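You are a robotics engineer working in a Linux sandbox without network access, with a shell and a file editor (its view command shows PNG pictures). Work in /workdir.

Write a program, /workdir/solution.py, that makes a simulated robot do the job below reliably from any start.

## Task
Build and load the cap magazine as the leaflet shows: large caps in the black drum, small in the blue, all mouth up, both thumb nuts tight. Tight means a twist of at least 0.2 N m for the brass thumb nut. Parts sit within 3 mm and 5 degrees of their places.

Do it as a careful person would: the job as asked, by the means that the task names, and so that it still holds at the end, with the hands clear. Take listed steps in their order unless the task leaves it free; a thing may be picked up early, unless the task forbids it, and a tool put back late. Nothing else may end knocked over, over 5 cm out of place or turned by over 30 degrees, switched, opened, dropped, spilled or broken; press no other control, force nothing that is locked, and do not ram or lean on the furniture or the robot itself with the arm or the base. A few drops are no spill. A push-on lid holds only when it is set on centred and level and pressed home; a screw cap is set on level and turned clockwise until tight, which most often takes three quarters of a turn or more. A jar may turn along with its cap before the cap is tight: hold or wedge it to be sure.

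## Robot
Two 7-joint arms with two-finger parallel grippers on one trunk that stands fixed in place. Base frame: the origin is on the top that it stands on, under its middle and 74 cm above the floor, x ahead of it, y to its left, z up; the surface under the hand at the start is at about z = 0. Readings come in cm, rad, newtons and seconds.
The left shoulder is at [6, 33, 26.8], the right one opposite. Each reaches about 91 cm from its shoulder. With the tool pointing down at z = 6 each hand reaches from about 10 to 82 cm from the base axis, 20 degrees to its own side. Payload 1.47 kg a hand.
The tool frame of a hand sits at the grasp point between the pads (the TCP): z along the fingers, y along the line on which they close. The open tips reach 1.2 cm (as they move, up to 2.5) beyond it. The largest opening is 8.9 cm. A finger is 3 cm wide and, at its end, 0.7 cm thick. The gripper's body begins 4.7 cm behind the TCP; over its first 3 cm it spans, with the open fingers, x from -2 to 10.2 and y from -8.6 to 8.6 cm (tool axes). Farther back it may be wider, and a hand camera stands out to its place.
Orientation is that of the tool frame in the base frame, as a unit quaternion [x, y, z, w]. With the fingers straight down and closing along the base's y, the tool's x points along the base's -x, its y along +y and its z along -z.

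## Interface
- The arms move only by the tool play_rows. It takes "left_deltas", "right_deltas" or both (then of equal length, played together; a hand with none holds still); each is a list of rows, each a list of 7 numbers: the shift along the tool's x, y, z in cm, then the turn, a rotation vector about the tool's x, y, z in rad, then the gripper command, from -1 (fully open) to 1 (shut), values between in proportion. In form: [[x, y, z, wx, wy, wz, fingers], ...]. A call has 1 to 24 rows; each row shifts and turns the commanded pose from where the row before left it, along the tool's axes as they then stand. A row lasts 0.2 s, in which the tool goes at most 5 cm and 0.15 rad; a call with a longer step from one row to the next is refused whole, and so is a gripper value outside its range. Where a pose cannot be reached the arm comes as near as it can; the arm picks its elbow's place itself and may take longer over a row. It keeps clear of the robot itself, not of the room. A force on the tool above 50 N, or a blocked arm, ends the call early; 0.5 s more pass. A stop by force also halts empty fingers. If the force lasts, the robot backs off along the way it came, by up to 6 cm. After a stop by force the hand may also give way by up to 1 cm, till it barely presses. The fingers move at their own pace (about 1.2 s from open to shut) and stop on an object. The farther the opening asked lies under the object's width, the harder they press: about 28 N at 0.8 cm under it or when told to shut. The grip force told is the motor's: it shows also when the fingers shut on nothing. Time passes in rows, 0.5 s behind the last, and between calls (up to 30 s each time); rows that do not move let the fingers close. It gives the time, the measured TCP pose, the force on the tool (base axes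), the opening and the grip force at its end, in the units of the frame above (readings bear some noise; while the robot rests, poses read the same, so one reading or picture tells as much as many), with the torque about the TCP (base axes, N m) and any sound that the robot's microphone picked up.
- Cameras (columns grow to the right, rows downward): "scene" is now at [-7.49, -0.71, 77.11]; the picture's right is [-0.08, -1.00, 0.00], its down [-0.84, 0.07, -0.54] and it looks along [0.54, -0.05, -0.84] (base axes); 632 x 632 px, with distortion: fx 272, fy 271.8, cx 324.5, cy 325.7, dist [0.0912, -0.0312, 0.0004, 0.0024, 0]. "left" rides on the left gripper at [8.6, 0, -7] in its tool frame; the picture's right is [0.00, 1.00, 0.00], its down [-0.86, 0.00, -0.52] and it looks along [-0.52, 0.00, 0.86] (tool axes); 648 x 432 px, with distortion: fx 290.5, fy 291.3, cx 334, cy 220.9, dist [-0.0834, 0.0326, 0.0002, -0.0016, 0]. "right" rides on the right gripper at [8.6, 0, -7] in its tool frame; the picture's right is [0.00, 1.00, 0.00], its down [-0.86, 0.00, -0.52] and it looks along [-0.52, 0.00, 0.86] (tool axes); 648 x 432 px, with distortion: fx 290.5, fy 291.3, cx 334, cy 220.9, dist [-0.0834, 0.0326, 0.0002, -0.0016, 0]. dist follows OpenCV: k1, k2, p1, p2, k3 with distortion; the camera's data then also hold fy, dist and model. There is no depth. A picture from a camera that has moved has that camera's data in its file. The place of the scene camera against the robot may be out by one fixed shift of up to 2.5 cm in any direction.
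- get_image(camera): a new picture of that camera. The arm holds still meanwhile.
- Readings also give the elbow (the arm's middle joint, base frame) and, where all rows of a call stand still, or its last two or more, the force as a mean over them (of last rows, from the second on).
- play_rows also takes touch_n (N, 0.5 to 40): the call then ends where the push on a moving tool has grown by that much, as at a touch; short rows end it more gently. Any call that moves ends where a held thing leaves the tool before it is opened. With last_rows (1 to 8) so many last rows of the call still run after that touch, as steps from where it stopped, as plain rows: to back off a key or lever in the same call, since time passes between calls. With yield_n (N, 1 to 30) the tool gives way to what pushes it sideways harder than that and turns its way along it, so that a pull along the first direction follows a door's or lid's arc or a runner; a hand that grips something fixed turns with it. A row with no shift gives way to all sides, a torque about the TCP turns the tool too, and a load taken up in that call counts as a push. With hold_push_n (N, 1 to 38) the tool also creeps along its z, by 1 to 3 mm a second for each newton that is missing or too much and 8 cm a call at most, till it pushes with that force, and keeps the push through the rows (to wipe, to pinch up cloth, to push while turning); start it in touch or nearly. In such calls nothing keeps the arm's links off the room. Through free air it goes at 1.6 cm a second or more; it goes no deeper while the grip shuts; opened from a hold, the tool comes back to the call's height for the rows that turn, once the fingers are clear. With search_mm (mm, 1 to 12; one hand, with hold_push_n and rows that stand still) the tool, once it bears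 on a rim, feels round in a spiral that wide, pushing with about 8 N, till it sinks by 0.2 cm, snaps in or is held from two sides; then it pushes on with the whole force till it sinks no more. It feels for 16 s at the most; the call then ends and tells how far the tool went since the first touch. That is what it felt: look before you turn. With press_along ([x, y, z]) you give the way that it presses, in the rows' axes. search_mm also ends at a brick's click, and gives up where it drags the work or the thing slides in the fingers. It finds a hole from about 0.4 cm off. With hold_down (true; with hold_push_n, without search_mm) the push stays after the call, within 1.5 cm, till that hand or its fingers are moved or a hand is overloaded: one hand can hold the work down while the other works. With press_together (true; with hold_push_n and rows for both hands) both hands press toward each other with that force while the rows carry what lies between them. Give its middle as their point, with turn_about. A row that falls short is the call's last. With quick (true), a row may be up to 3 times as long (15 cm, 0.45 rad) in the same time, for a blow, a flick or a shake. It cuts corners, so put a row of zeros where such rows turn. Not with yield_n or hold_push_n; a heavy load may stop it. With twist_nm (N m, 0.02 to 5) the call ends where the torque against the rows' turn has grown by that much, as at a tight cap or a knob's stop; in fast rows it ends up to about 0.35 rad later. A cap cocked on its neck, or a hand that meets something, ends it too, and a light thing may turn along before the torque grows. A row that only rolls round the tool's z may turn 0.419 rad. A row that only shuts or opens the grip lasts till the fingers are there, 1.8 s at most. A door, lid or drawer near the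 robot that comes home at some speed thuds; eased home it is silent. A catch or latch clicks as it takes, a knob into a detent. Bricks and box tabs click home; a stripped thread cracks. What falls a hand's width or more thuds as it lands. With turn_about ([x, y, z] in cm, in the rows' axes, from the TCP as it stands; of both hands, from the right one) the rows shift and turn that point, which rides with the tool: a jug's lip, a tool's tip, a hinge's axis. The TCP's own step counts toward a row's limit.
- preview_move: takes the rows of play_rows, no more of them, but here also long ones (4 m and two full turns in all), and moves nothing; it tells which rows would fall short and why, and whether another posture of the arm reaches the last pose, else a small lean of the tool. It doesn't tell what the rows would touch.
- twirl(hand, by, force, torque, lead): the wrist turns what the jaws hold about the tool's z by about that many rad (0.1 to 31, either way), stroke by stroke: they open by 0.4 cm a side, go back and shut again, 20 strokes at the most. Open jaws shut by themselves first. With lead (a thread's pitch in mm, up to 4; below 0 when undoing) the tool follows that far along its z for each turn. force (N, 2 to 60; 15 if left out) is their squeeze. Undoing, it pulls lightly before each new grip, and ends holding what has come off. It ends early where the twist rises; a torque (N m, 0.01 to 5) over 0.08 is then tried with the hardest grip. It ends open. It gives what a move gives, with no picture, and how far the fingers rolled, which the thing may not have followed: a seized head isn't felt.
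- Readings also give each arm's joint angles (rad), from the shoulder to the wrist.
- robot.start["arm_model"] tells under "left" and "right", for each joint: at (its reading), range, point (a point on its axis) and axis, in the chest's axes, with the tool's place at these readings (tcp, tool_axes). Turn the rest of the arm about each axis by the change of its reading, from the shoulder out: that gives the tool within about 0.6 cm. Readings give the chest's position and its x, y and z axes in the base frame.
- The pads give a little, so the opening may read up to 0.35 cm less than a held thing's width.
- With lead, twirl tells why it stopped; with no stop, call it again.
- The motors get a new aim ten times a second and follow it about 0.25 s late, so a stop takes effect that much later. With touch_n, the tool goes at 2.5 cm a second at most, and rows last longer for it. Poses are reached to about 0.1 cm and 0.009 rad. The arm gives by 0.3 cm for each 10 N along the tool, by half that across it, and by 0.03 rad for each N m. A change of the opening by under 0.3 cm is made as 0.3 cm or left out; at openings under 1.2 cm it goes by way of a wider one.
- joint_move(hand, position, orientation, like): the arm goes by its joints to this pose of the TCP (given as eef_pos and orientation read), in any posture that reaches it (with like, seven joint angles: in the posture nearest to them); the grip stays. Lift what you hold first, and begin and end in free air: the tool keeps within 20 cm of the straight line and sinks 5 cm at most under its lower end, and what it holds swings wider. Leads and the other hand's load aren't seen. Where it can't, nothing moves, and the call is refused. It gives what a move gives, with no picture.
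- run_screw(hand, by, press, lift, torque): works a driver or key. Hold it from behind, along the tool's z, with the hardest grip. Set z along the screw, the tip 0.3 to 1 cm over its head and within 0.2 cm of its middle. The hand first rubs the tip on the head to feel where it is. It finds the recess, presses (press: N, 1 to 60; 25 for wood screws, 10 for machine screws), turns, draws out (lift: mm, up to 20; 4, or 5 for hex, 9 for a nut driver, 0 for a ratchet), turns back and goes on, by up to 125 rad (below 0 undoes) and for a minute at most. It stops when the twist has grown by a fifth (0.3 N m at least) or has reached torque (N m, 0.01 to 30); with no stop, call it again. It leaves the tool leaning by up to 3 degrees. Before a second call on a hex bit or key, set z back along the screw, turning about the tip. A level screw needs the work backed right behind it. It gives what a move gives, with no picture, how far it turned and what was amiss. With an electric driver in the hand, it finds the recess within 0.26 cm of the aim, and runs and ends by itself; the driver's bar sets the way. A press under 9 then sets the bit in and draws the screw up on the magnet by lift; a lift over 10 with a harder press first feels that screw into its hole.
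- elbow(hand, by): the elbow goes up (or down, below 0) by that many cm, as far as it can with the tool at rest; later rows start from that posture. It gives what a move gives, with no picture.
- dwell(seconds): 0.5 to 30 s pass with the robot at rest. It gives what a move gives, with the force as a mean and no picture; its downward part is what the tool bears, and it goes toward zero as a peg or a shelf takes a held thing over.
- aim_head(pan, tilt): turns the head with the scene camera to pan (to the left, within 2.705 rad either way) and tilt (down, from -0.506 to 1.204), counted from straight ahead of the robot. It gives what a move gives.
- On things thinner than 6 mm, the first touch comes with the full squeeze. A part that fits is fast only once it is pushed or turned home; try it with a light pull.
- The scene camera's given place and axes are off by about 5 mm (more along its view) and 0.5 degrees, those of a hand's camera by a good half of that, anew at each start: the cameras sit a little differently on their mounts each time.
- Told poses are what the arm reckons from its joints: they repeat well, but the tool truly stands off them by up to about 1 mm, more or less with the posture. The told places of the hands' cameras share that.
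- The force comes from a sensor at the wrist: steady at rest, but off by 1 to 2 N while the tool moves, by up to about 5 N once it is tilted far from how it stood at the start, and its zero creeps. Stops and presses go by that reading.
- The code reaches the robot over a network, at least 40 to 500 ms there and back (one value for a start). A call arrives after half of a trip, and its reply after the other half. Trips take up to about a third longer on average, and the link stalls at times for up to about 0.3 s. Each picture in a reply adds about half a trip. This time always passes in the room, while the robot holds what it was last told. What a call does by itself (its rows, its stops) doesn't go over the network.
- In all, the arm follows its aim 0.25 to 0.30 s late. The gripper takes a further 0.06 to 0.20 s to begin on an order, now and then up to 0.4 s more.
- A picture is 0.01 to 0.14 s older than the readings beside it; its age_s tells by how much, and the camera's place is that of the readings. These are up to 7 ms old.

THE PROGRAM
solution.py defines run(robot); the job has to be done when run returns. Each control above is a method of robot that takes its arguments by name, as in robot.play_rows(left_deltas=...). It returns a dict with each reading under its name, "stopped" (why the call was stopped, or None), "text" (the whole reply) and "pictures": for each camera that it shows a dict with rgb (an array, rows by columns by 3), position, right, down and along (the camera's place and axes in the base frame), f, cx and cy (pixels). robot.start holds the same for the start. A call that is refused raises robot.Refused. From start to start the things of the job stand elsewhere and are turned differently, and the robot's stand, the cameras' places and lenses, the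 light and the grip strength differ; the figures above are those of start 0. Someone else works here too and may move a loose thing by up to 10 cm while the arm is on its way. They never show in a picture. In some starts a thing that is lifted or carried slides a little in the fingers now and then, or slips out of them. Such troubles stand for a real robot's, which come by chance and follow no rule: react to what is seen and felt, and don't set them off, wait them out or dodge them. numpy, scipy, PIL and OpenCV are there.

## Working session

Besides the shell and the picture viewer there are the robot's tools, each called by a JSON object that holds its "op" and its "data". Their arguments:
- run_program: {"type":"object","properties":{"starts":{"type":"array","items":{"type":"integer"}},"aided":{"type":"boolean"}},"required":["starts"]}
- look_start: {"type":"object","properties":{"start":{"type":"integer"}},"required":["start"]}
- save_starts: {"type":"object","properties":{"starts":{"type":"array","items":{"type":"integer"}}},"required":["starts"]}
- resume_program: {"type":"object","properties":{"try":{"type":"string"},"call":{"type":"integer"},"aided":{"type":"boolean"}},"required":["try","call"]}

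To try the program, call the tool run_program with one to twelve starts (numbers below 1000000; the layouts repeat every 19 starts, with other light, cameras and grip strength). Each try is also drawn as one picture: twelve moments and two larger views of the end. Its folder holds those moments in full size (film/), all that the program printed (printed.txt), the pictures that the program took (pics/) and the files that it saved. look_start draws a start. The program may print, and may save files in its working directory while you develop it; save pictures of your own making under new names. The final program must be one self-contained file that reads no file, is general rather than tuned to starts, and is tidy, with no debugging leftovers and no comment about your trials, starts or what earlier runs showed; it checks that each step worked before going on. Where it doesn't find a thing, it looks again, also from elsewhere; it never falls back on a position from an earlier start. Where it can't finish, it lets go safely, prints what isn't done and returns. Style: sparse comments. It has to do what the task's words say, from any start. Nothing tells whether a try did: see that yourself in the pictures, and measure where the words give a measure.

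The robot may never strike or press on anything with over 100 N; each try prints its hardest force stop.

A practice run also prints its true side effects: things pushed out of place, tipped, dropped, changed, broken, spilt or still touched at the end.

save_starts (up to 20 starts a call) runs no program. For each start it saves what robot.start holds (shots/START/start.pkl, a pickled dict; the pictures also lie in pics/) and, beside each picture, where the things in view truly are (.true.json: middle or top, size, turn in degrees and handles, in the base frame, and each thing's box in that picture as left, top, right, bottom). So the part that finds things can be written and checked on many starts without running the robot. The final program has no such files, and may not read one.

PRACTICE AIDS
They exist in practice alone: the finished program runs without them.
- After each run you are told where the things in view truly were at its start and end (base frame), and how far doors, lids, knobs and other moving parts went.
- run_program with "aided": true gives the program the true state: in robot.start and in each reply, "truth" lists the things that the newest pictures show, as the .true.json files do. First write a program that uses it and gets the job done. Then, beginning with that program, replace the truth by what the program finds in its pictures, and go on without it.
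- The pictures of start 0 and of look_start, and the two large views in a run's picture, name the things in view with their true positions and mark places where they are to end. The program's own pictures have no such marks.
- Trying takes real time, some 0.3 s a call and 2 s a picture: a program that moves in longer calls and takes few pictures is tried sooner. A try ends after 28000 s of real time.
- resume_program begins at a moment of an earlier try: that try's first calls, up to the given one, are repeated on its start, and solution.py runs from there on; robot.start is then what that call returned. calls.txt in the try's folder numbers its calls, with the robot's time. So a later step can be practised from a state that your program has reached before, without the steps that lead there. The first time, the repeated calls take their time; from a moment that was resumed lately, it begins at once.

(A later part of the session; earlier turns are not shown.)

View /workdir/shots/5/pics/000_left.png

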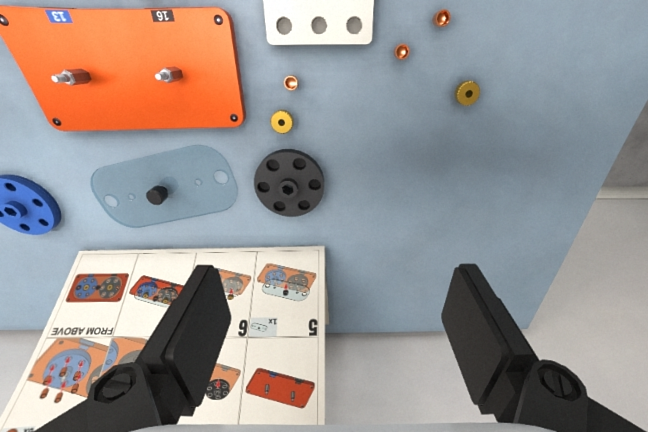

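```bash
cd /workdir; cat > solution.py <<'EOF'
import numpy as np, cv2, pickle, time
from scipy.spatial.transform import Rotation as Rot

def pose(st,h):
    return np.array(st[h+'_eef_pos'],float), Rot.from_quat(st[h+'_orientation']).as_matrix()
def down(yaw=0,tilt=0):
    return Rot.from_euler('z',yaw).as_matrix()@Rot.from_euler('y',-tilt).as_matrix()@np.diag([-1.,1,-1])
class B:
    def __init__(s,r):
        s.r=r; s.st=r.start; s.g={'left':-1,'right':-1}; s.n=0
    def move(s,h,p,R,step=4,**kw):
        p0,R0=pose(s.st,h); p=np.array(p,float)
        w=Rot.from_matrix(R0.T@R).as_rotvec()
        n=int(max(1,np.ceil(np.linalg.norm(p-p0)/step),np.ceil(np.linalg.norm(w)/0.14)))
        rows=[];Rc=R0
        for i in range(n):
            rows.append(list(Rc.T@(p-p0)/n)+list(w/n)+[s.g[h]])
            Rc=Rc@Rot.from_rotvec(w/n).as_matrix()
        for i in range(0,n,24):
            t=time.time()
            s.st=s.r.play_rows(**{h+'_deltas':[[float(x) for x in r] for r in rows[i:i+24]]},**kw)
        print('move',p,'->',s.st[h+'_eef_pos'],s.st['stopped'],list(s.st.get('pictures',{})),time.time()-t)
    def pic(s,c):
        t=time.time()
        r=s.r.get_image(camera=c)
        print('pic',time.time()-t,list(r))
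        pickle.dump(r,open(f'p{s.n:02d}.pkl','wb')); s.n+=1
        return r
def run(robot):
    b=B(robot)
    print([x for x in dir(robot) if not x.startswith('_')])
    print(robot.start.get('truth'))
    b.move('right',[35,-35,33],down())
    print(b.st['text'])
    b.move('left',[52,-2,30],down(0,0.7)); r=b.pic('left'); print(r['text'])
    for y in (8,-2,-12):
        b.move('left',[62,y,23],down(0,0.65)); b.pic('left')
        b.move('left',[57,y,12],down(0,0.65)); b.pic('left')
    b.move('left',[45,0,20],down(0,0))
    for x,y,z in [(49.6,14.7,8),(50.5,-4.1,8),(37,3,10),(37,-7,10),(36.3,16.1,6),(40.8,14.6,6),(28.5,19.5,8)]:
        b.move('left',[x+2,y,z],down()); b.pic('left')
    b.move('left',[37,-2,12],down(0,-0.54)); b.pic('left')
    b.move('left',[37,-2,12],down(0,0.5)); b.pic('left')
EOF
```

```text
(no output)
```

{"op": "run_program", "data": {"starts": [5], "aided": true}}

```text
start 5: the program ran to its end; ended at 33 s after 34 calls; force stops 0; side effects: none; picture: runs/002_start5/film.png
truly, at the start (base frame, cm): black drum middle [49.6, 14.7, 1.3], turned 93.0 degrees; large weld cap middle [36.3, 16.1, 1.0], turned 28.0 degrees; large weld cap middle [33.0, 28.7, 1.0], turned -63.0 degrees; large weld cap middle [26.5, 1.4, 1.0], turned -176.0 degrees; large weld cap middle [29.7, 32.8, 1.0], turned 15.0 degrees; large weld cap middle [23.9, -13.2, 1.0], turned 81.0 degrees; large weld cap middle [18.3, -4.2, 1.0], turned -144.0 degrees; blue drum middle [52.7, -27.1, 1.3], turned 104.0 degrees; small weld cap middle [22.8, 6.2, 0.8], turned 137.0 degrees; small weld cap middle [21.5, -22.1, 0.8], turned -112.0 degrees; small weld cap middle [19.0, -26.0, 0.8], turned 160.0 degrees; clear cover middle [50.5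, -4.1, 1.6], turned -79.0 degrees; brass thumb nut middle [37.3, 37.3, 0.9], turned -74.0 degrees; brass thumb nut middle [40.8, 14.6, 0.9], turned -137.0 degrees; large cap holder middle [28.5, 19.5, 0.8], turned -90.0 degrees; small cap holder middle [28.5, -25.5, 0.7], turned -90.0 degrees
truly, at the end (base frame, cm): black drum middle [49.6, 14.7, 1.3], turned 93.0 degrees; large weld cap middle [36.3, 16.1, 1.0], turned 28.0 degrees; large weld cap middle [33.0, 28.7, 1.0], turned -63.0 degrees; large weld cap middle [26.5, 1.4, 1.0], turned -176.0 degrees; large weld cap middle [29.7, 32.8, 1.0], turned 15.0 degrees; large weld cap middle [23.9, -13.2, 1.0], turned 81.0 degrees; large weld cap middle [18.3, -4.2, 1.0], turned -144.0 degrees; blue drum middle [52.7, -27.1, 1.3], turned 104.0 degrees; small weld cap middle [20.6, -11.4, 0.8], turned 52.0 degrees; small weld cap middle [21.5, -22.1, 0.8], turned -112.0 degrees; small weld cap middle [19.0, -26.0, 0.8], turned 160.0 degrees; clear cover middle [50.5, -4.1, 1.6], turned -79.0 degrees; brass thumb nut middle [37.3, 37.3, 0.9], turned -74.0 degrees; brass thumb nut middle [40.8, 14.6, 0.9], turned -137.0 degrees; large cap holder middle [28.5, 19.5, 0.8], turned -90.0 degrees; small cap holder middle [28.5, -25.5, 0.7], turned -90.0 degrees
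position: [-0.0, 0.01, 26.8]
chest axes: [[1.0, 0.0, 0.0], [0.0, 1.0, 0.0], [0.0, 0.0, 1.0]]
head pan, tilt: [0.033, 1.072]
move [52. -2. 30.] -> [51.98, -2.06, 30.01] None [] 1.7049291133880615
pic 1.436488389968872 ['stopped', 'text', 'taken', 'truth', 'pictures']
taken
move [62.  8. 23.] -> [62.09, 8.0, 23.06] None [] 1.460508108139038
pic 1.7013540267944336 ['stopped', 'text', 'taken', 'truth', 'pictures']
move [57.  8. 12.] -> [56.88, 8.01, 12.01] None [] 1.26298189163208
pic 1.313060998916626 ['stopped', 'text', 'taken', 'truth', 'pictures']
move [62. -2. 23.] -> [62.03, -1.98, 22.82] None [] 1.4742107391357422
pic 1.3568222522735596 ['stopped', 'text', 'taken', 'truth', 'pictures']
move [57. -2. 12.] -> [57.12, -2.03, 12.22] None [] 0.916881799697876
pic 1.344797134399414 ['stopped', 'text', 'taken', 'truth', 'pictures']
move [ 62. -12.  23.] -> [62.0, -12.05, 22.84] None [] 1.303398609161377
pic 1.6308166980743408 ['stopped', 'text', 'taken', 'truth', 'pictures']
move [ 57. -12.  12.] -> [57.04, -11.96, 12.01] None [] 1.0941777229309082
pic 1.3701379299163818 ['stopped', 'text', 'taken', 'truth', 'pictures']
move [45.  0. 20.] -> [45.01, -0.04, 20.1] None [] 1.4625415802001953
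move [51.6 14.7  8. ] -> [51.55, 14.9, 7.81] None [] 1.6105268001556396
pic 1.3873302936553955 ['stopped', 'text', 'taken', 'truth', 'pictures']
move [52.5 -4.1  8. ] -> [52.52, -4.17, 7.98] None [] 1.389965295791626
pic 1.7185211181640625 ['stopped', 'text', 'taken', 'truth', 'pictures']
move [39.  3. 10.] -> [38.94, 3.0, 10.06] None [] 1.4032819271087646
pic 1.5590453147888184 ['stopped', 'text', 'taken', 'truth', 'pictures']
move [39. -7. 10.] -> [39.09, -7.1, 10.01] None [] 1.1271350383758545
pic 1.5179312229156494 ['stopped', 'text', 'taken', 'truth', 'pictures']
move [38.3 16.1  6. ] -> [38.24, 16.06, 5.89] None [] 2.567917823791504
pic 1.9860990047454834 ['stopped', 'text', 'taken', 'truth', 'pictures']
move [42.8 14.6  6. ] -> [42.8, 14.67, 5.98] None [] 1.5571141242980957
pic 1.3663101196289062 ['stopped', 'text', 'taken', 'truth', 'pictures']
move [30.5 19.5  8. ] -> [30.44, 19.56, 8.01] None [] 1.3360087871551514
pic 1.4005208015441895 ['stopped', 'text', 'taken', 'truth', 'pictures']
move [37. -2. 12.] -> [37.07, -1.9, 12.02] None [] 2.0216634273529053
pic 1.877302646636963 ['stopped', 'text', 'taken', 'truth', 'pictures']
move [37. -2. 12.] -> [36.95, -2.0, 11.99] None [] 2.0815954208374023
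pic 1.5348408222198486 ['stopped', 'text', 'taken', 'truth', 'pictures']
```

```bash
cd /workdir; ls -R runs/002_start5 | head -100; cat runs/002_start5/calls.txt | head -20; head -c 3000 runs/002_start5/printed.txt; python3 -c "
import cv2,glob,numpy as np
f=sorted(glob.glob('runs/002_start5/pics/*left.png'));print(f)
"
```

```text
runs/002_start5:
calls.txt
film
film.png
p00.pkl
p01.pkl
p02.pkl
p03.pkl
p04.pkl
p05.pkl
p06.pkl
p07.pkl
p08.pkl
p09.pkl
p10.pkl
p11.pkl
p12.pkl
p13.pkl
p14.pkl
p15.pkl
pics
printed.txt
solution.py

runs/002_start5/film:
00_0s.png
01_6s.png
02_6s.png
03_12s.png
04_12s.png
05_18s.png
06_18s.png
07_24s.png
08_24s.png
09_30s.png
10_30s.png
11_33s.png

runs/002_start5/pics:
000_left.json
000_left.png
000_right.json
000_right.png
000_scene.json
000_scene.png
003_left.json
003_left.png
006_left.json
006_left.png
008_left.json
008_left.png
010_left.json
010_left.png
012_left.json
012_left.png
015_left.json
015_left.png
017_left.json
017_left.png
020_left.json
020_left.png
023_left.json
023_left.png
025_left.json
025_left.png
027_left.json
027_left.png
030_left.json
030_left.png
032_left.json
032_left.png
034_left.json
034_left.png
037_left.json
037_left.png
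039_left.json
039_left.png
1 2.4 s play_rows
2 4.4 s play_rows
3 4.5 s get_image
4 5.9 s play_rows
5 5.9 s get_image
6 7.3 s play_rows
7 7.4 s get_image
8 8.8 s play_rows
9 8.9 s get_image
10 10.1 s play_rows
11 10.2 s get_image
12 11.7 s play_rows
13 11.7 s get_image
14 13.0 s play_rows
15 13.0 s get_image
16 14.7 s play_rows
17 16.6 s play_rows
18 16.7 s get_image
19 18.3 s play_rows
20 18.4 s get_image
['Refused', 'start']
[{'name': 'black drum', 'centre': [49.6, 14.7, 1.3], 'size': [9.8, 9.8, 2.6], 'yaw': 93.0, 'tilt': 0, 'foot_top_z': [0.0, 2.6]}, {'name': 'large weld cap', 'centre': [36.3, 16.1, 1.0], 'size': [1.6, 1.6, 2.0], 'yaw': 28.0, 'tilt': 0, 'foot_top_z': [0.0, 2.0]}, {'name': 'large weld cap', 'centre': [33.0, 28.7, 1.0], 'size': [1.6, 1.6, 2.0], 'yaw': -63.0, 'tilt': 0, 'foot_top_z': [0.0, 2.0]}, {'name': 'large weld cap', 'centre': [26.5, 1.4, 1.0], 'size': [1.6, 1.6, 2.0], 'yaw': -176.0, 'tilt': 0, 'foot_top_z': [0.0, 2.0]}, {'name': 'large weld cap', 'centre': [29.7, 32.8, 1.0], 'size': [1.6, 1.6, 2.0], 'yaw': 15.0, 'tilt': 0, 'foot_top_z': [0.0, 2.0]}, {'name': 'large weld cap', 'centre': [23.9, -13.2, 1.0], 'size': [1.6, 1.6, 2.0], 'yaw': 81.0, 'tilt': 0, 'foot_top_z': [0.0, 2.0]}, {'name': 'large weld cap', 'centre': [18.3, -4.2, 1.0], 'size': [1.6, 1.6, 2.0], 'yaw': -144.0, 'tilt': 0, 'foot_top_z': [0.0, 2.0]}, {'name': 'blue drum', 'centre': [52.7, -27.1, 1.3], 'size': [9.8, 9.8, 2.6], 'yaw': 104.0, 'tilt': 0, 'foot_top_z': [0.0, 2.6]}, {'name': 'small weld cap', 'centre': [22.8, 6.2, 0.8], 'size': [1.3, 1.3, 1.6], 'yaw': 137.0, 'tilt': 0, 'foot_top_z': [0.0, 1.6]}, {'name': 'small weld cap', 'centre': [21.5, -22.1, 0.8], 'size': [1.3, 1.3, 1.6], 'yaw': -112.0, 'tilt': 0, 'foot_top_z': [0.0, 1.6]}, {'name': 'small weld cap', 'centre': [19.0, -26.0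, 0.8], 'size': [1.3, 1.3, 1.6], 'yaw': 160.0, 'tilt': 0, 'foot_top_z': [0.0, 1.6]}, {'name': 'clear cover', 'centre': [50.5, -4.1, 1.6], 'size': [22.0, 10.4, 3.1], 'yaw': -79.0, 'tilt': 0, 'foot_top_z': [0.0, 3.1]}, {'name': 'brass thumb nut', 'centre': [37.3, 37.3, 0.9], 'size': [2.7, 2.7, 1.8], 'yaw': -74.0, 'tilt': 0, 'foot_top_z': [0.0, 1.8]}, {'name': 'brass thumb nut', 'centre': [40.8, 14.6, 0.9], 'size': [2.7, 2.7, 1.8], 'yaw': -137.0, 'tilt': 0, 'foot_top_z': [0.0, 1.8]}, {'name': 'large cap holder', 'centre': [28.5, 19.5, 0.8], 'size': [11.6, 7.6, 1.6], 'yaw': -90.0, 'tilt': 0, 'foot_top_z': [0.0, 1.6]}, {'name': 'small cap holder', 'centre': [28.5, -25.5, 0.7], 'size': [11.6, 7.6, 1.4], 'yaw': -90.0, 'tilt': 0, 'foot_top_z': [0.0, 1.4]}]
move [ 35. -35.  33.] -> [34.98, -34.99, 32.98] None [] 2.0197486877441406
time_s: 2.4
left_eef_pos: [41.17, 21.09, 31.28]
left_orientation: [0.001, 1.0, 0.0, 0.0]
left_ft_force: [0.1, 0.1, -0.1]
left_wrist_torque: [-0.02, 0.01, 0.0]
left_width: 8.87
left_gripper_force: 0.0
left_joint angles: [0.658, -0.382, -0.274, 2.159, -0.105, 1.353, -2.717]
left_elbow: [1.92, 37.89, 55.9]
right_eef_pos: [34.98, -34.99, 32.98]
right_orientation: [0.0, 1.0, 0.0, 0.0]
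right_ft_force: [0.0, 0.3, 0.4]
right_wrist_torque: [-0.04, -0.01, -0.01]
right_width: 8.87
right_gripper_force: 0.1
right_joint angles: [0.869, -0.848, -0.593, 2.288, -0.433, 1.606, -2.707]
right_elbow: [-4.09, -49.51, 49.39]
right joints allow a turn about the tool's z of: [6.283, -1.396]
chest position: [-0.0, 0.01, 26.8]
chest axes: [[1.0, 0.0, 0.0], [0.0, 1.0, 0.0], [0.0, 0.0, 1.0]]
['runs/002_start5/pics/000_left.png', 'runs/002_start5/pics/003_left.png', 'runs/002_start5/pics/006_left.png', 'runs/002_start5/pics/008_left.png', 'runs/002_start5/pics/010_left.png', 'runs/002_start5/pics/012_left.png', 'runs/002_start5/pics/015_left.png', 'runs/002_start5/pics/017_left.png', 'runs/002_start5/pics/020_left.png', 'runs/002_start5/pics/023_left.png', 'runs/002_start5/pics/025_left.png', 'runs/002_start5/pics/027_left.png', 'runs/002_start5/pics/030_left.png', 'runs/002_start5/pics/032_left.png', 'runs/002_start5/pics/034_left.png', 'runs/002_start5/pics/037_left.png', 'runs/002_start5/pics/039_left.png']
```

```bash
cd /workdir; cat > mont.py <<'EOF'
import sys,cv2,numpy as np
# mont.py out cols scale files...
out,cols,sc=sys.argv[1],int(sys.argv[2]),float(sys.argv[3])
ims=[]
for f in sys.argv[4:]:
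    crop=None
    if '@' in f:
        f,c=f.split('@'); crop=[int(x) for x in c.split(',')]
    im=cv2.imread(f)
    if crop: im=im[crop[1]:crop[3],crop[0]:crop[2]]
    im=cv2.resize(im,None,fx=sc,fy=sc,interpolation=cv2.INTER_CUBIC if sc>1 else cv2.INTER_AREA)
    cv2.putText(im,f.split('/')[-1][:-4],(3,14),0,0.5,(0,0,255),1)
    ims.append(im)
H=max(i.shape[0] for i in ims);W=max(i.shape[1] for i in ims)
ims=[cv2.copyMakeBorder(i,0,H-i.shape[0],0,W-i.shape[1],0) for i in ims]
while len(ims)%cols: ims.append(np.zeros_like(ims[0]))
cv2.imwrite(out,np.vstack([np.hstack(ims[r:r+cols]) for r in range(0,len(ims),cols)]))
EOF
P=runs/002_start5/pics; python3 mont.py tmp/a.png 3 1 $P/003_left.png $P/006_left.png $P/008_left.png $P/010_left.png $P/012_left.png $P/015_left.png; python3 -c "
import cv2
im=cv2.imread('tmp/a.png');cv2.imwrite('tmp/a.png',im[::-1,::-1])"
```

```text
(no output)
```

View /workdir/tmp/a.png

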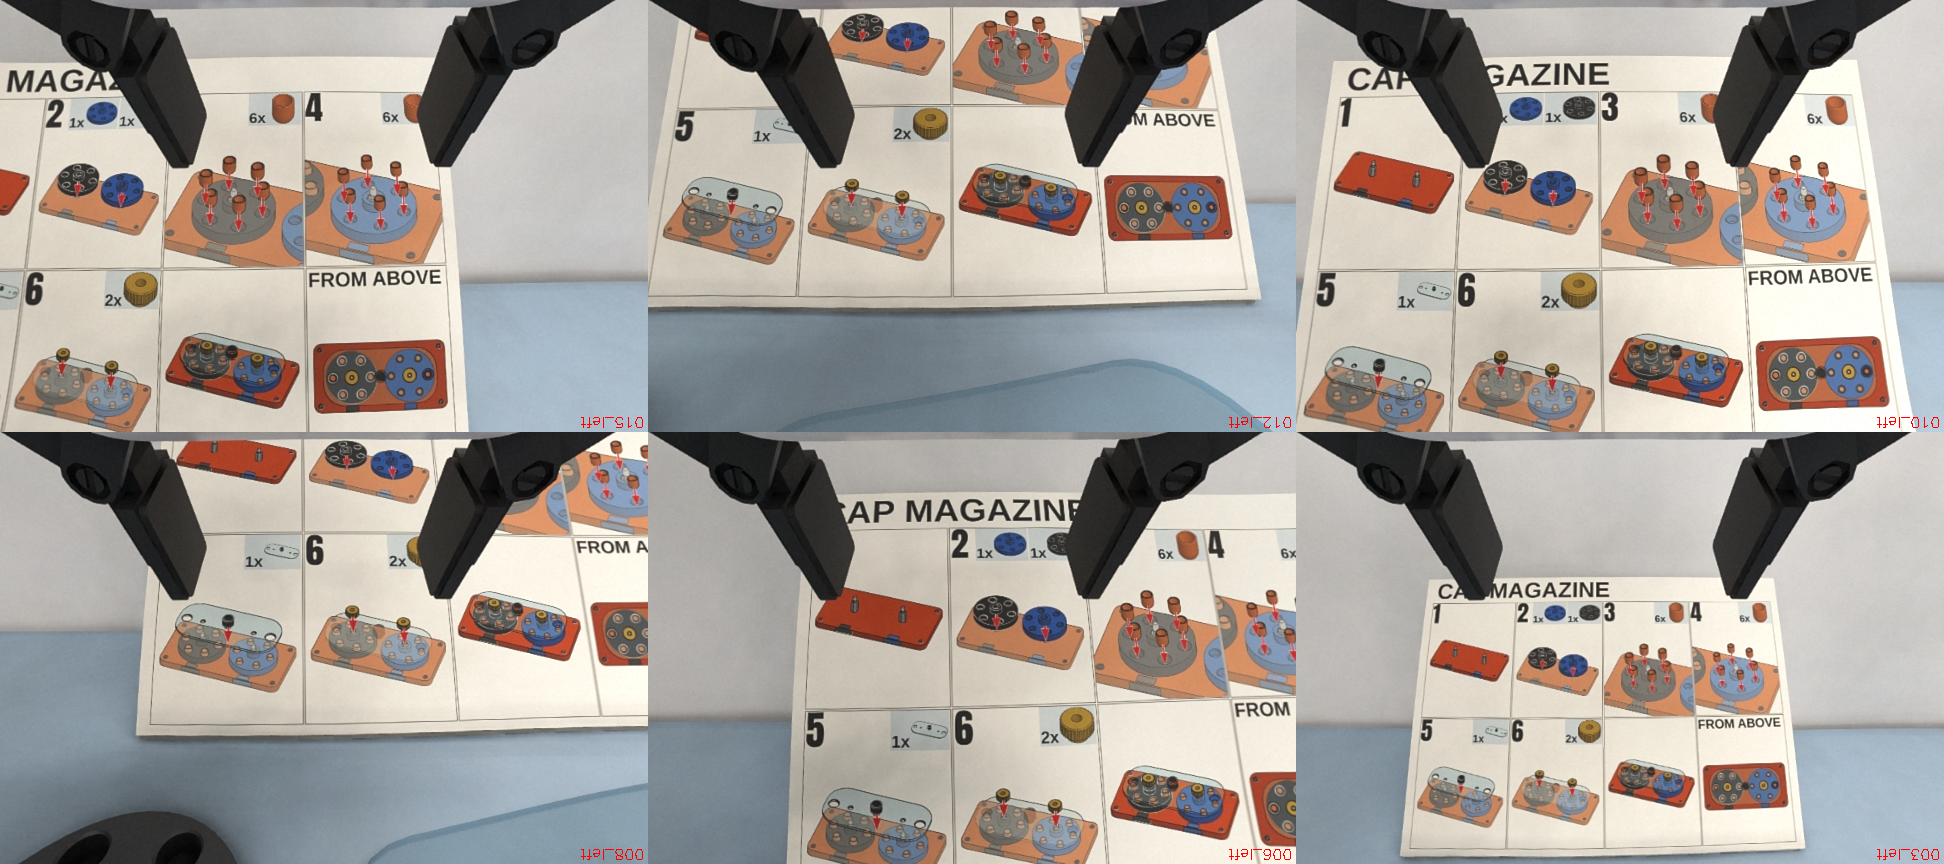

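```bash
cd /workdir; P=runs/002_start5/pics; python3 mont.py tmp/a.png 2 3 $P/012_left.png@40,170,350,290 $P/012_left.png@340,160,650,280 $P/015_left.png@190,0,500,120 $P/008_left.png@200,150,510,280; python3 -c "
import cv2
im=cv2.imread('tmp/a.png');cv2.imwrite('tmp/a.png',im[::-1,::-1])"; python3 mont.py tmp/b.png 3 1 $P/017_left.png $P/020_left.png $P/023_left.png $P/025_left.png $P/027_left.png $P/030_left.png $P/032_left.png $P/034_left.png $P/037_left.png $P/039_left.png
```

```text
(no output)
```

View /workdir/tmp/a.png

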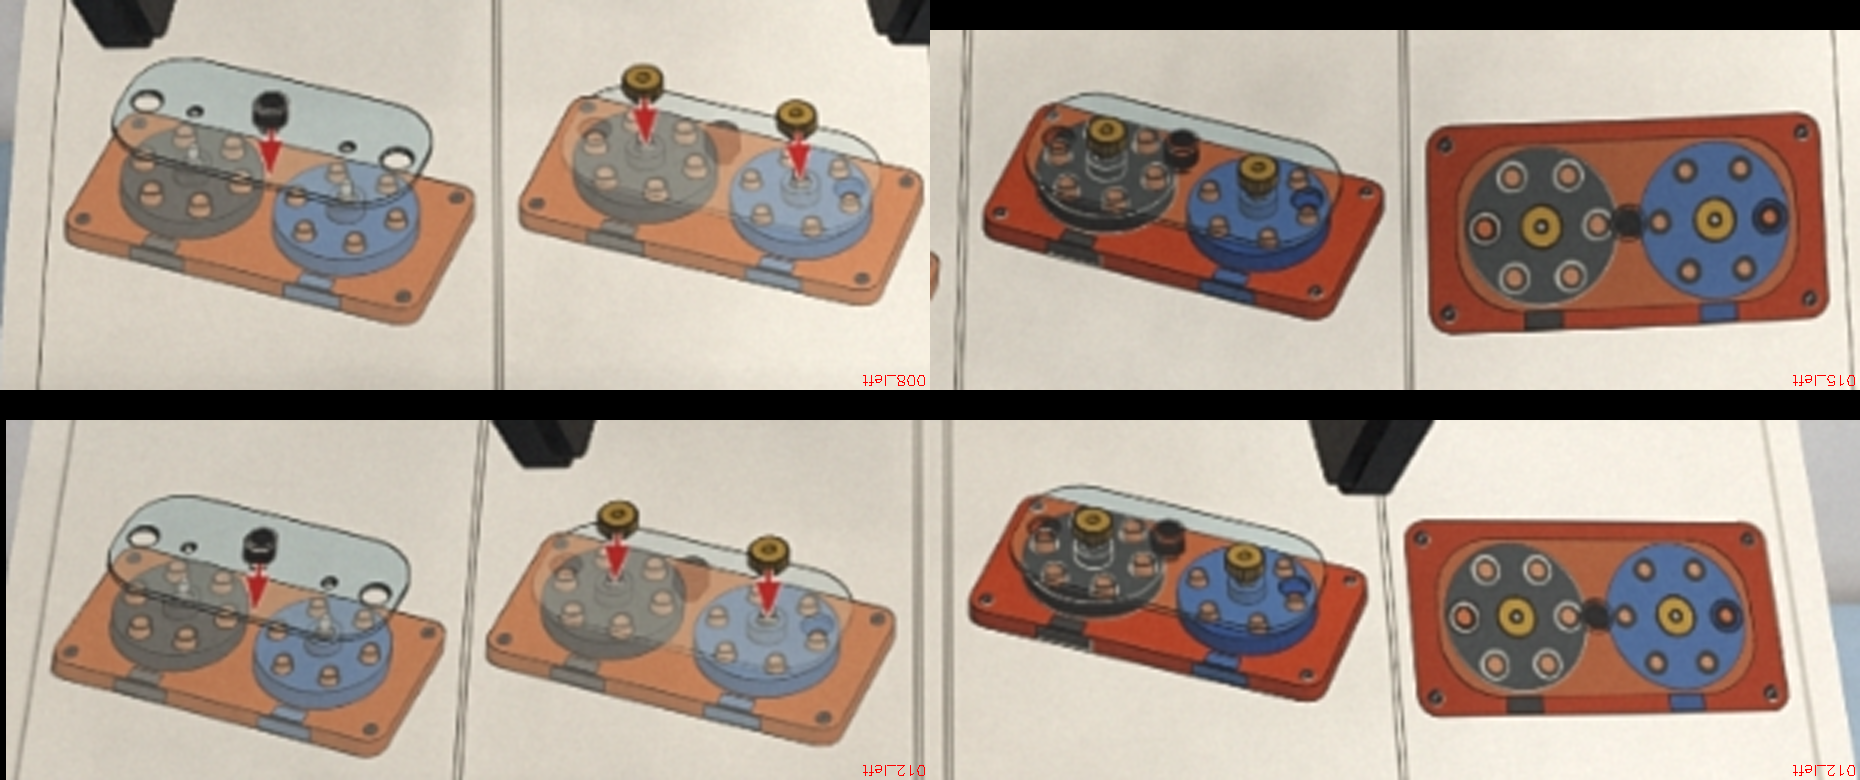

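View /workdir/tmp/b.png

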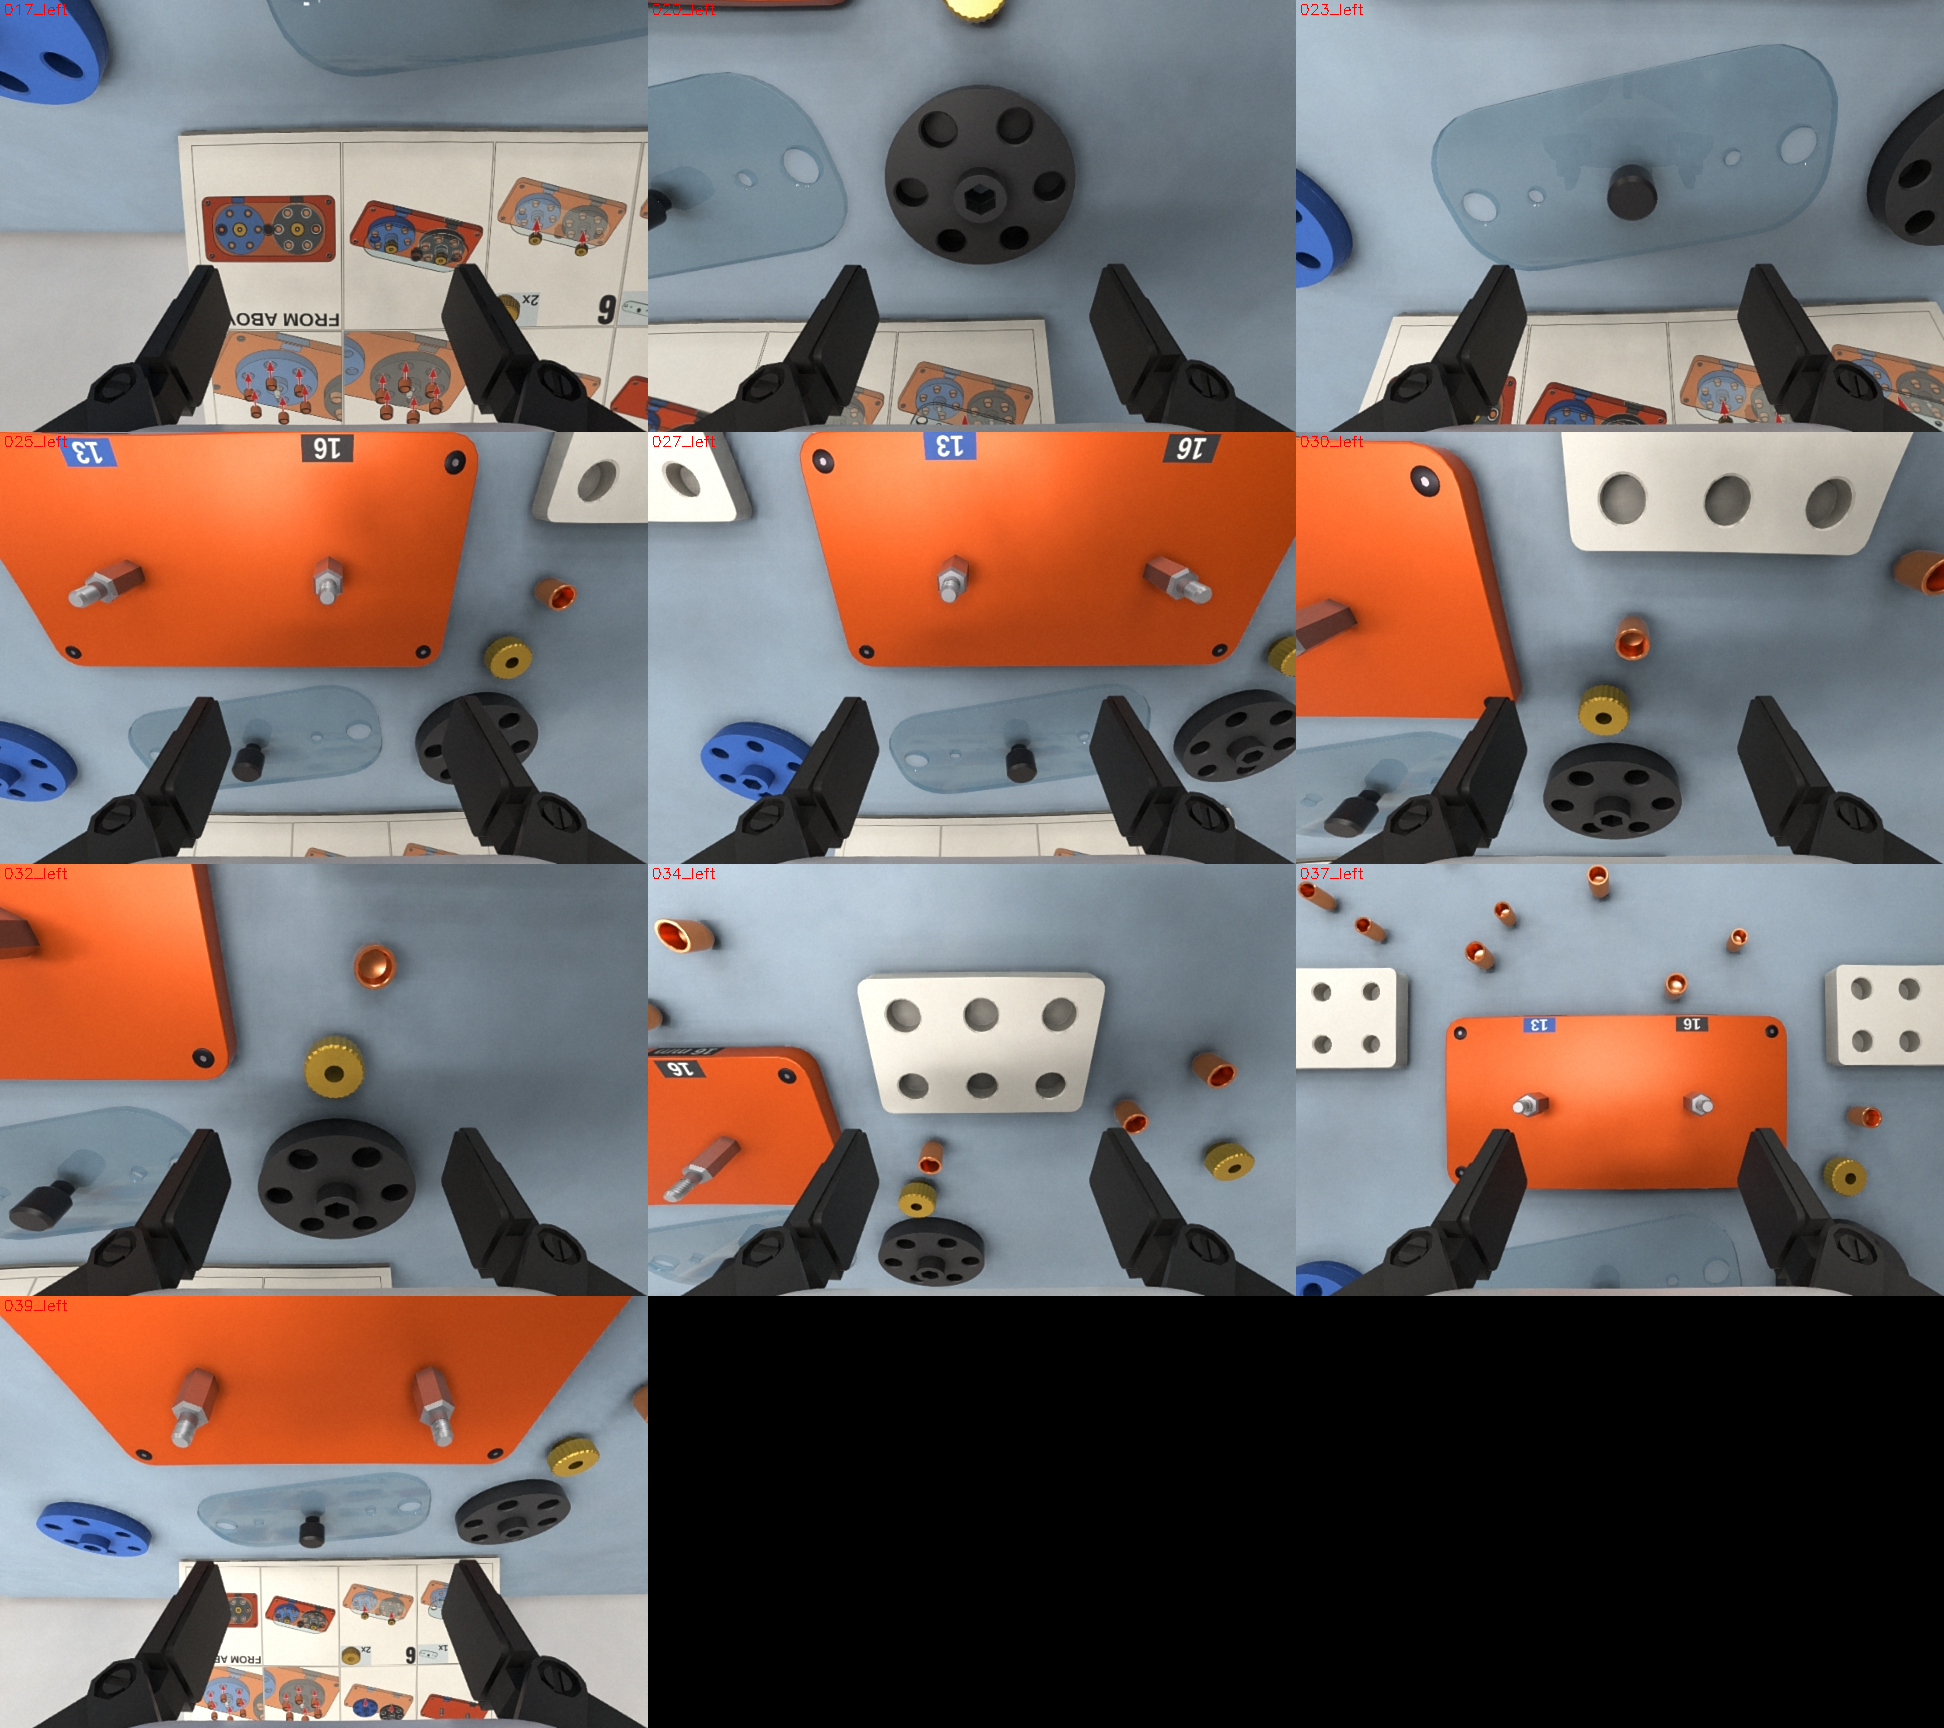

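```bash
cd /workdir; cat > solution.py <<'EOF'
import numpy as np, cv2, pickle, time
from scipy.spatial.transform import Rotation as Rot

def pose(st,h):
    return np.array(st[h+'_eef_pos'],float), Rot.from_quat(st[h+'_orientation']).as_matrix()
def down(yaw=0,tilt=0):
    return Rot.from_euler('z',yaw).as_matrix()@Rot.from_euler('y',-tilt).as_matrix()@np.diag([-1.,1,-1])
class B:
    def __init__(s,r):
        s.r=r; s.st=r.start; s.g={'left':-1,'right':-1}; s.n=0
        s.cmd={h:pose(r.start,h) for h in s.g}
    def rows(s,h,p,R,step=4):
        p0,R0=s.cmd[h]; p=np.array(p,float)
        w=Rot.from_matrix(R0.T@R).as_rotvec()
        n=int(max(1,np.ceil(np.linalg.norm(p-p0)/step),np.ceil(np.linalg.norm(w)/0.14)))
        rows=[];Rc=R0
        for i in range(n):
            rows.append([float(x) for x in list(Rc.T@(p-p0)/n)+list(w/n)+[s.g[h]]])
            Rc=Rc@Rot.from_rotvec(w/n).as_matrix()
        return rows
    def move(s,h,p,R,step=4,hold=0,**kw):
        rows=s.rows(h,p,R,step)+[[0,0,0,0,0,0,s.g[h]]]*hold
        for i in range(0,len(rows),24):
            s.st=s.r.play_rows(**{h+'_deltas':rows[i:i+24]},**kw)
        s.cmd[h]=(np.array(p,float),R)
        pm,Rm=pose(s.st,h)
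        if s.st['stopped']: s.cmd[h]=(pm,Rm)
        print('move',h,np.round(p,2),'err',np.round(pm-p,2),np.round(Rot.from_matrix(Rm@R.T).as_rotvec(),3),s.st['stopped'],'t',s.st['time_s'],'w',s.st[h+'_width'],'F',s.st[h+'_ft_force'],s.st[h+'_joint angles'])
    def pic(s,c):
        r=s.r.get_image(camera=c); r['st']=s.st
        pickle.dump(r,open(f'p{s.n:02d}.pkl','wb')); print('pic',s.n); s.n+=1
        return r
def run(robot):
    b=B(robot)
    b.move('right',[35,-40,25],down())
    L='left'
    b.move(L,[25,40,12],down())
    for k in range(3): b.move(L,[25,40,12],down())
    b.move(L,[25,40,12],down(),hold=5)
    for k in range(1,4): b.move(L,[25+0.03*k,40,12],down())
    for k in range(1,3): b.move(L,[25,40,12-0.05*k],down())
    for g in (-1,-.5,0,.3,.5,.7,1):
        b.g[L]=g; b.move(L,[20,8+7,8],down(-1.2),hold=1); b.pic(L)
        b.move(L,[18,16,3.5],down(-1.2))
        b.move(L,[18,16,0],down(-1.2),step=0.2,touch_n=2); print(b.st['text'] if g==-1 else b.st['left_eef_pos'])
        b.move(L,[18,16,8],down(-1.2))
    b.g[L]=-1
    def view(t,yaw,tilt,d):
        R=down(yaw,tilt); c=np.array(t)-d*(R@[-.52,0,.86]); b.move(L,c-R@[8.6,0,-7],R,hold=2); b.pic(L)
    for yaw,tilt,d in [(0,0,24),(0,-.5,24),(-.8,-.3,24),(-1.57,-.3,26),(-1.57,0,26),(-2.4,-.3,24),(-3.14,-.5,22),(-3.14,0,22),(-4,-.2,24),(-4.7,-.2,26)]:
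        view([37,-2.5,2],yaw,tilt,d)
    b.move(L,[40,10,25],down(-3.14,0))
    print(robot.preview_move(left_deltas=b.rows(L,[83,2,4],down(-3.5,-.6)))['text'])
    print(robot.preview_move(left_deltas=b.rows(L,[80,2,4],down(-3.5,0)))['text'])
    print(robot.preview_move(left_deltas=b.rows(L,[3,-24,4],down(-3.5,0)))['text'])
    print(robot.preview_move(left_deltas=b.rows(L,[3,5,4],down(-3.5,0)))['text'])
    b.g[L]=0.5
    b.move(L,[40,2,25],down(-3.14,0))
    b.move('right',[40,-18,22],down(1.57,1.0)); b.pic('right')
    b.move('right',[40,-18,32],down(1.57,1.0)); b.pic('right')
    b.move(L,[40,6,25],down(-1.57,0))
    b.pic('right')
    b.move('right',[40,-18,22],down(1.57,1.0)); b.pic('right')
    b.move('right',[35,-25,20],down(2.6,0.9)); b.pic('right')
    b.pic('scene')
EOF
```

```text
(no output)
```

{"op": "run_program", "data": {"starts": [5]}}

```text
start 5: the program ran to its end; ended at 83 s after 83 calls; force stops 0; side effects: none; picture: runs/003_start5/film.png
truly, at the start (base frame, cm): black drum middle [49.6, 14.7, 1.3], turned 93.0 degrees; large weld cap middle [36.3, 16.1, 1.0], turned 28.0 degrees; large weld cap middle [33.0, 28.7, 1.0], turned -63.0 degrees; large weld cap middle [26.5, 1.4, 1.0], turned -176.0 degrees; large weld cap middle [29.7, 32.8, 1.0], turned 15.0 degrees; large weld cap middle [23.9, -13.2, 1.0], turned 81.0 degrees; large weld cap middle [18.3, -4.2, 1.0], turned -144.0 degrees; blue drum middle [52.7, -27.1, 1.3], turned 104.0 degrees; small weld cap middle [22.8, 6.2, 0.8], turned 137.0 degrees; small weld cap middle [21.5, -22.1, 0.8], turned -112.0 degrees; small weld cap middle [19.0, -26.0, 0.8], turned 160.0 degrees; clear cover middle [50.5, -4.1, 1.6], turned -79.0 degrees; brass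 thumb nut middle [37.3, 37.3, 0.9], turned -74.0 degrees; brass thumb nut middle [40.8, 14.6, 0.9], turned -137.0 degrees; large cap holder middle [28.5, 19.5, 0.8], turned -90.0 degrees; small cap holder middle [28.5, -25.5, 0.7], turned -90.0 degrees
truly, at the end (base frame, cm): black drum middle [49.6, 14.7, 1.3], turned 93.0 degrees; large weld cap middle [36.3, 16.1, 1.0], turned 28.0 degrees; large weld cap middle [33.0, 28.7, 1.0], turned -63.0 degrees; large weld cap middle [26.5, 1.4, 1.0], turned -176.0 degrees; large weld cap middle [29.7, 32.8, 1.0], turned 15.0 degrees; large weld cap middle [23.9, -13.2, 1.0], turned 81.0 degrees; large weld cap middle [18.3, -4.2, 1.0], turned -144.0 degrees; blue drum middle [52.7, -27.1, 1.3], turned 104.0 degrees; small weld cap middle [22.8, 6.2, 0.8], turned 137.0 degrees; small weld cap middle [20.6, -11.4, 0.8], turned 52.0 degrees; small weld cap middle [21.5, -22.1, 0.8], turned -112.0 degrees; small weld cap middle [19.0, -26.0, 0.8], turned 160.0 degrees; small weld cap middle [13.3, -5.9, 0.8], turned 20.0 degrees; clear cover middle [50.5, -4.1, 1.6], turned -79.0 degrees; brass thumb nut middle [37.3, 37.3, 0.9], turned -74.0 degrees; brass thumb nut middle [40.8, 14.6, 0.9], turned -137.0 degrees
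0.355  0.367  1.443] None t 64.7 w 8.87 F [-0.1, 0.4, 0.3] [-0.274, 1.861, 2.162, 2.103, -1.553, 2.257, -3.061]
pic 13
move left [39.84 -2.5  13.92] err [-2.98  4.46  3.23] [ 0.013 -0.037  1.476] None t 65.6 w 8.87 F [0.0, 0.1, 0.2] [-0.278, 1.864, 2.161, 2.108, -1.553, 2.255, -3.063]
pic 14
move left [37.71 -3.33 16.14] err [-0.85  5.29  1.02] [-0.081  0.196  2.328] None t 66.5 w 8.87 F [0.0, 0.0, 0.3] [-0.278, 1.864, 2.161, 2.107, -1.553, 2.255, -3.063]
pic 15
move left [37.02 -4.27 18.03] err [-0.16  6.23 -0.87] [-0.011  0.254  3.024] None t 67.4 w 8.87 F [0.0, 0.1, 0.0] [-0.278, 1.864, 2.161, 2.107, -1.553, 2.255, -3.063]
pic 16
move left [40 10 25] err [ -7.55 -20.6    1.4 ] [-0.006  0.256  3.029] None t 70.5 w 8.87 F [0.2, -0.1, 0.1] [-0.059, 1.539, 2.143, 1.85, -1.407, 1.946, -1.403]
left hand would fall short: row 9, 10, 11, 12, 13 (row 9: the arm would meet the robot's body; short by 1.7 cm and 0.017 rad; no clear posture reaches the last pose from here; it does with the tool turned by [0.105, -0.489, -0.122] rad about the base axes)
left hand would fall short: row 8, 9, 10, 11, 12 (row 8: the arm would meet the robot's body; short by 3.2 cm and 0.017 rad; no clear posture reaches the last pose from here)
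every row is in reach
left hand would fall short: row 10, 11 (row 10: the arm is stretched; short by 1.5 cm and 0.017 rad; no clear posture reaches the last pose from here; it does with the tool turned by [-0.227, -0.454, 0.087] rad about the base axes)
move left [40  2 25] err [-6.74 -4.68  0.11] [-0.015  0.256  3.027] None t 72.2 w 2.24 F [0.0, -0.4, 0.2] [-0.281, 1.651, 2.204, 2.077, -1.36, 1.997, -1.421]
move right [ 40 -18  22] err [-2.1  -8.72  1.24] [-0.318  0.314 -0.579] None t 74.5 w 8.87 F [1.0, 0.0, 0.4] [1.438, -2.019, -1.028, 2.637, -1.126, 1.613, -3.058]
pic 17
move right [ 40 -18  32] err [ 1.68 -6.87  0.27] [-0.317  0.315 -0.579] None t 76.5 w 8.87 F [0.8, 0.3, 0.3] [1.651, -1.707, -0.862, 2.377, -0.967, 1.525, -3.004]
pic 18
move left [40  6 25] err [ -7.11 -12.6    0.72] [-0.007  0.256  3.028] None t 79.7 w 2.24 F [-0.3, -0.2, 0.1] [-0.237, 1.496, 2.107, 1.974, -1.307, 1.862, 0.141]
pic 19
move right [ 40 -18  22] err [-2.09 -8.78  1.2 ] [-0.312  0.314 -0.58 ] None t 80.9 w 8.87 F [0.7, 0.1, 0.9] [1.433, -2.025, -1.03, 2.639, -1.127, 1.611, -3.063]
pic 20
move right [ 35 -25  20] err [ 2.91 -1.74  3.41] [-0.366  0.154 -1.61 ] None t 82.6 w 8.87 F [0.7, 0.3, 0.5] [1.438, -2.016, -1.023, 2.635, -1.121, 1.611, -3.06]
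pic 21
pic 22
```

{"op": "save_starts", "data": {"starts": [19,24,31,100012]}}

```text
shots/19: start.pkl, pics/000_scene.true.json, pics/000_right.true.json, pics/000_left.true.json
shots/24: start.pkl, pics/000_scene.true.json, pics/000_right.true.json, pics/000_left.true.json
shots/31: start.pkl, pics/000_scene.true.json, pics/000_right.true.json, pics/000_left.true.json
shots/100012: start.pkl, pics/000_scene.true.json, pics/000_right.true.json, pics/000_left.true.json
```

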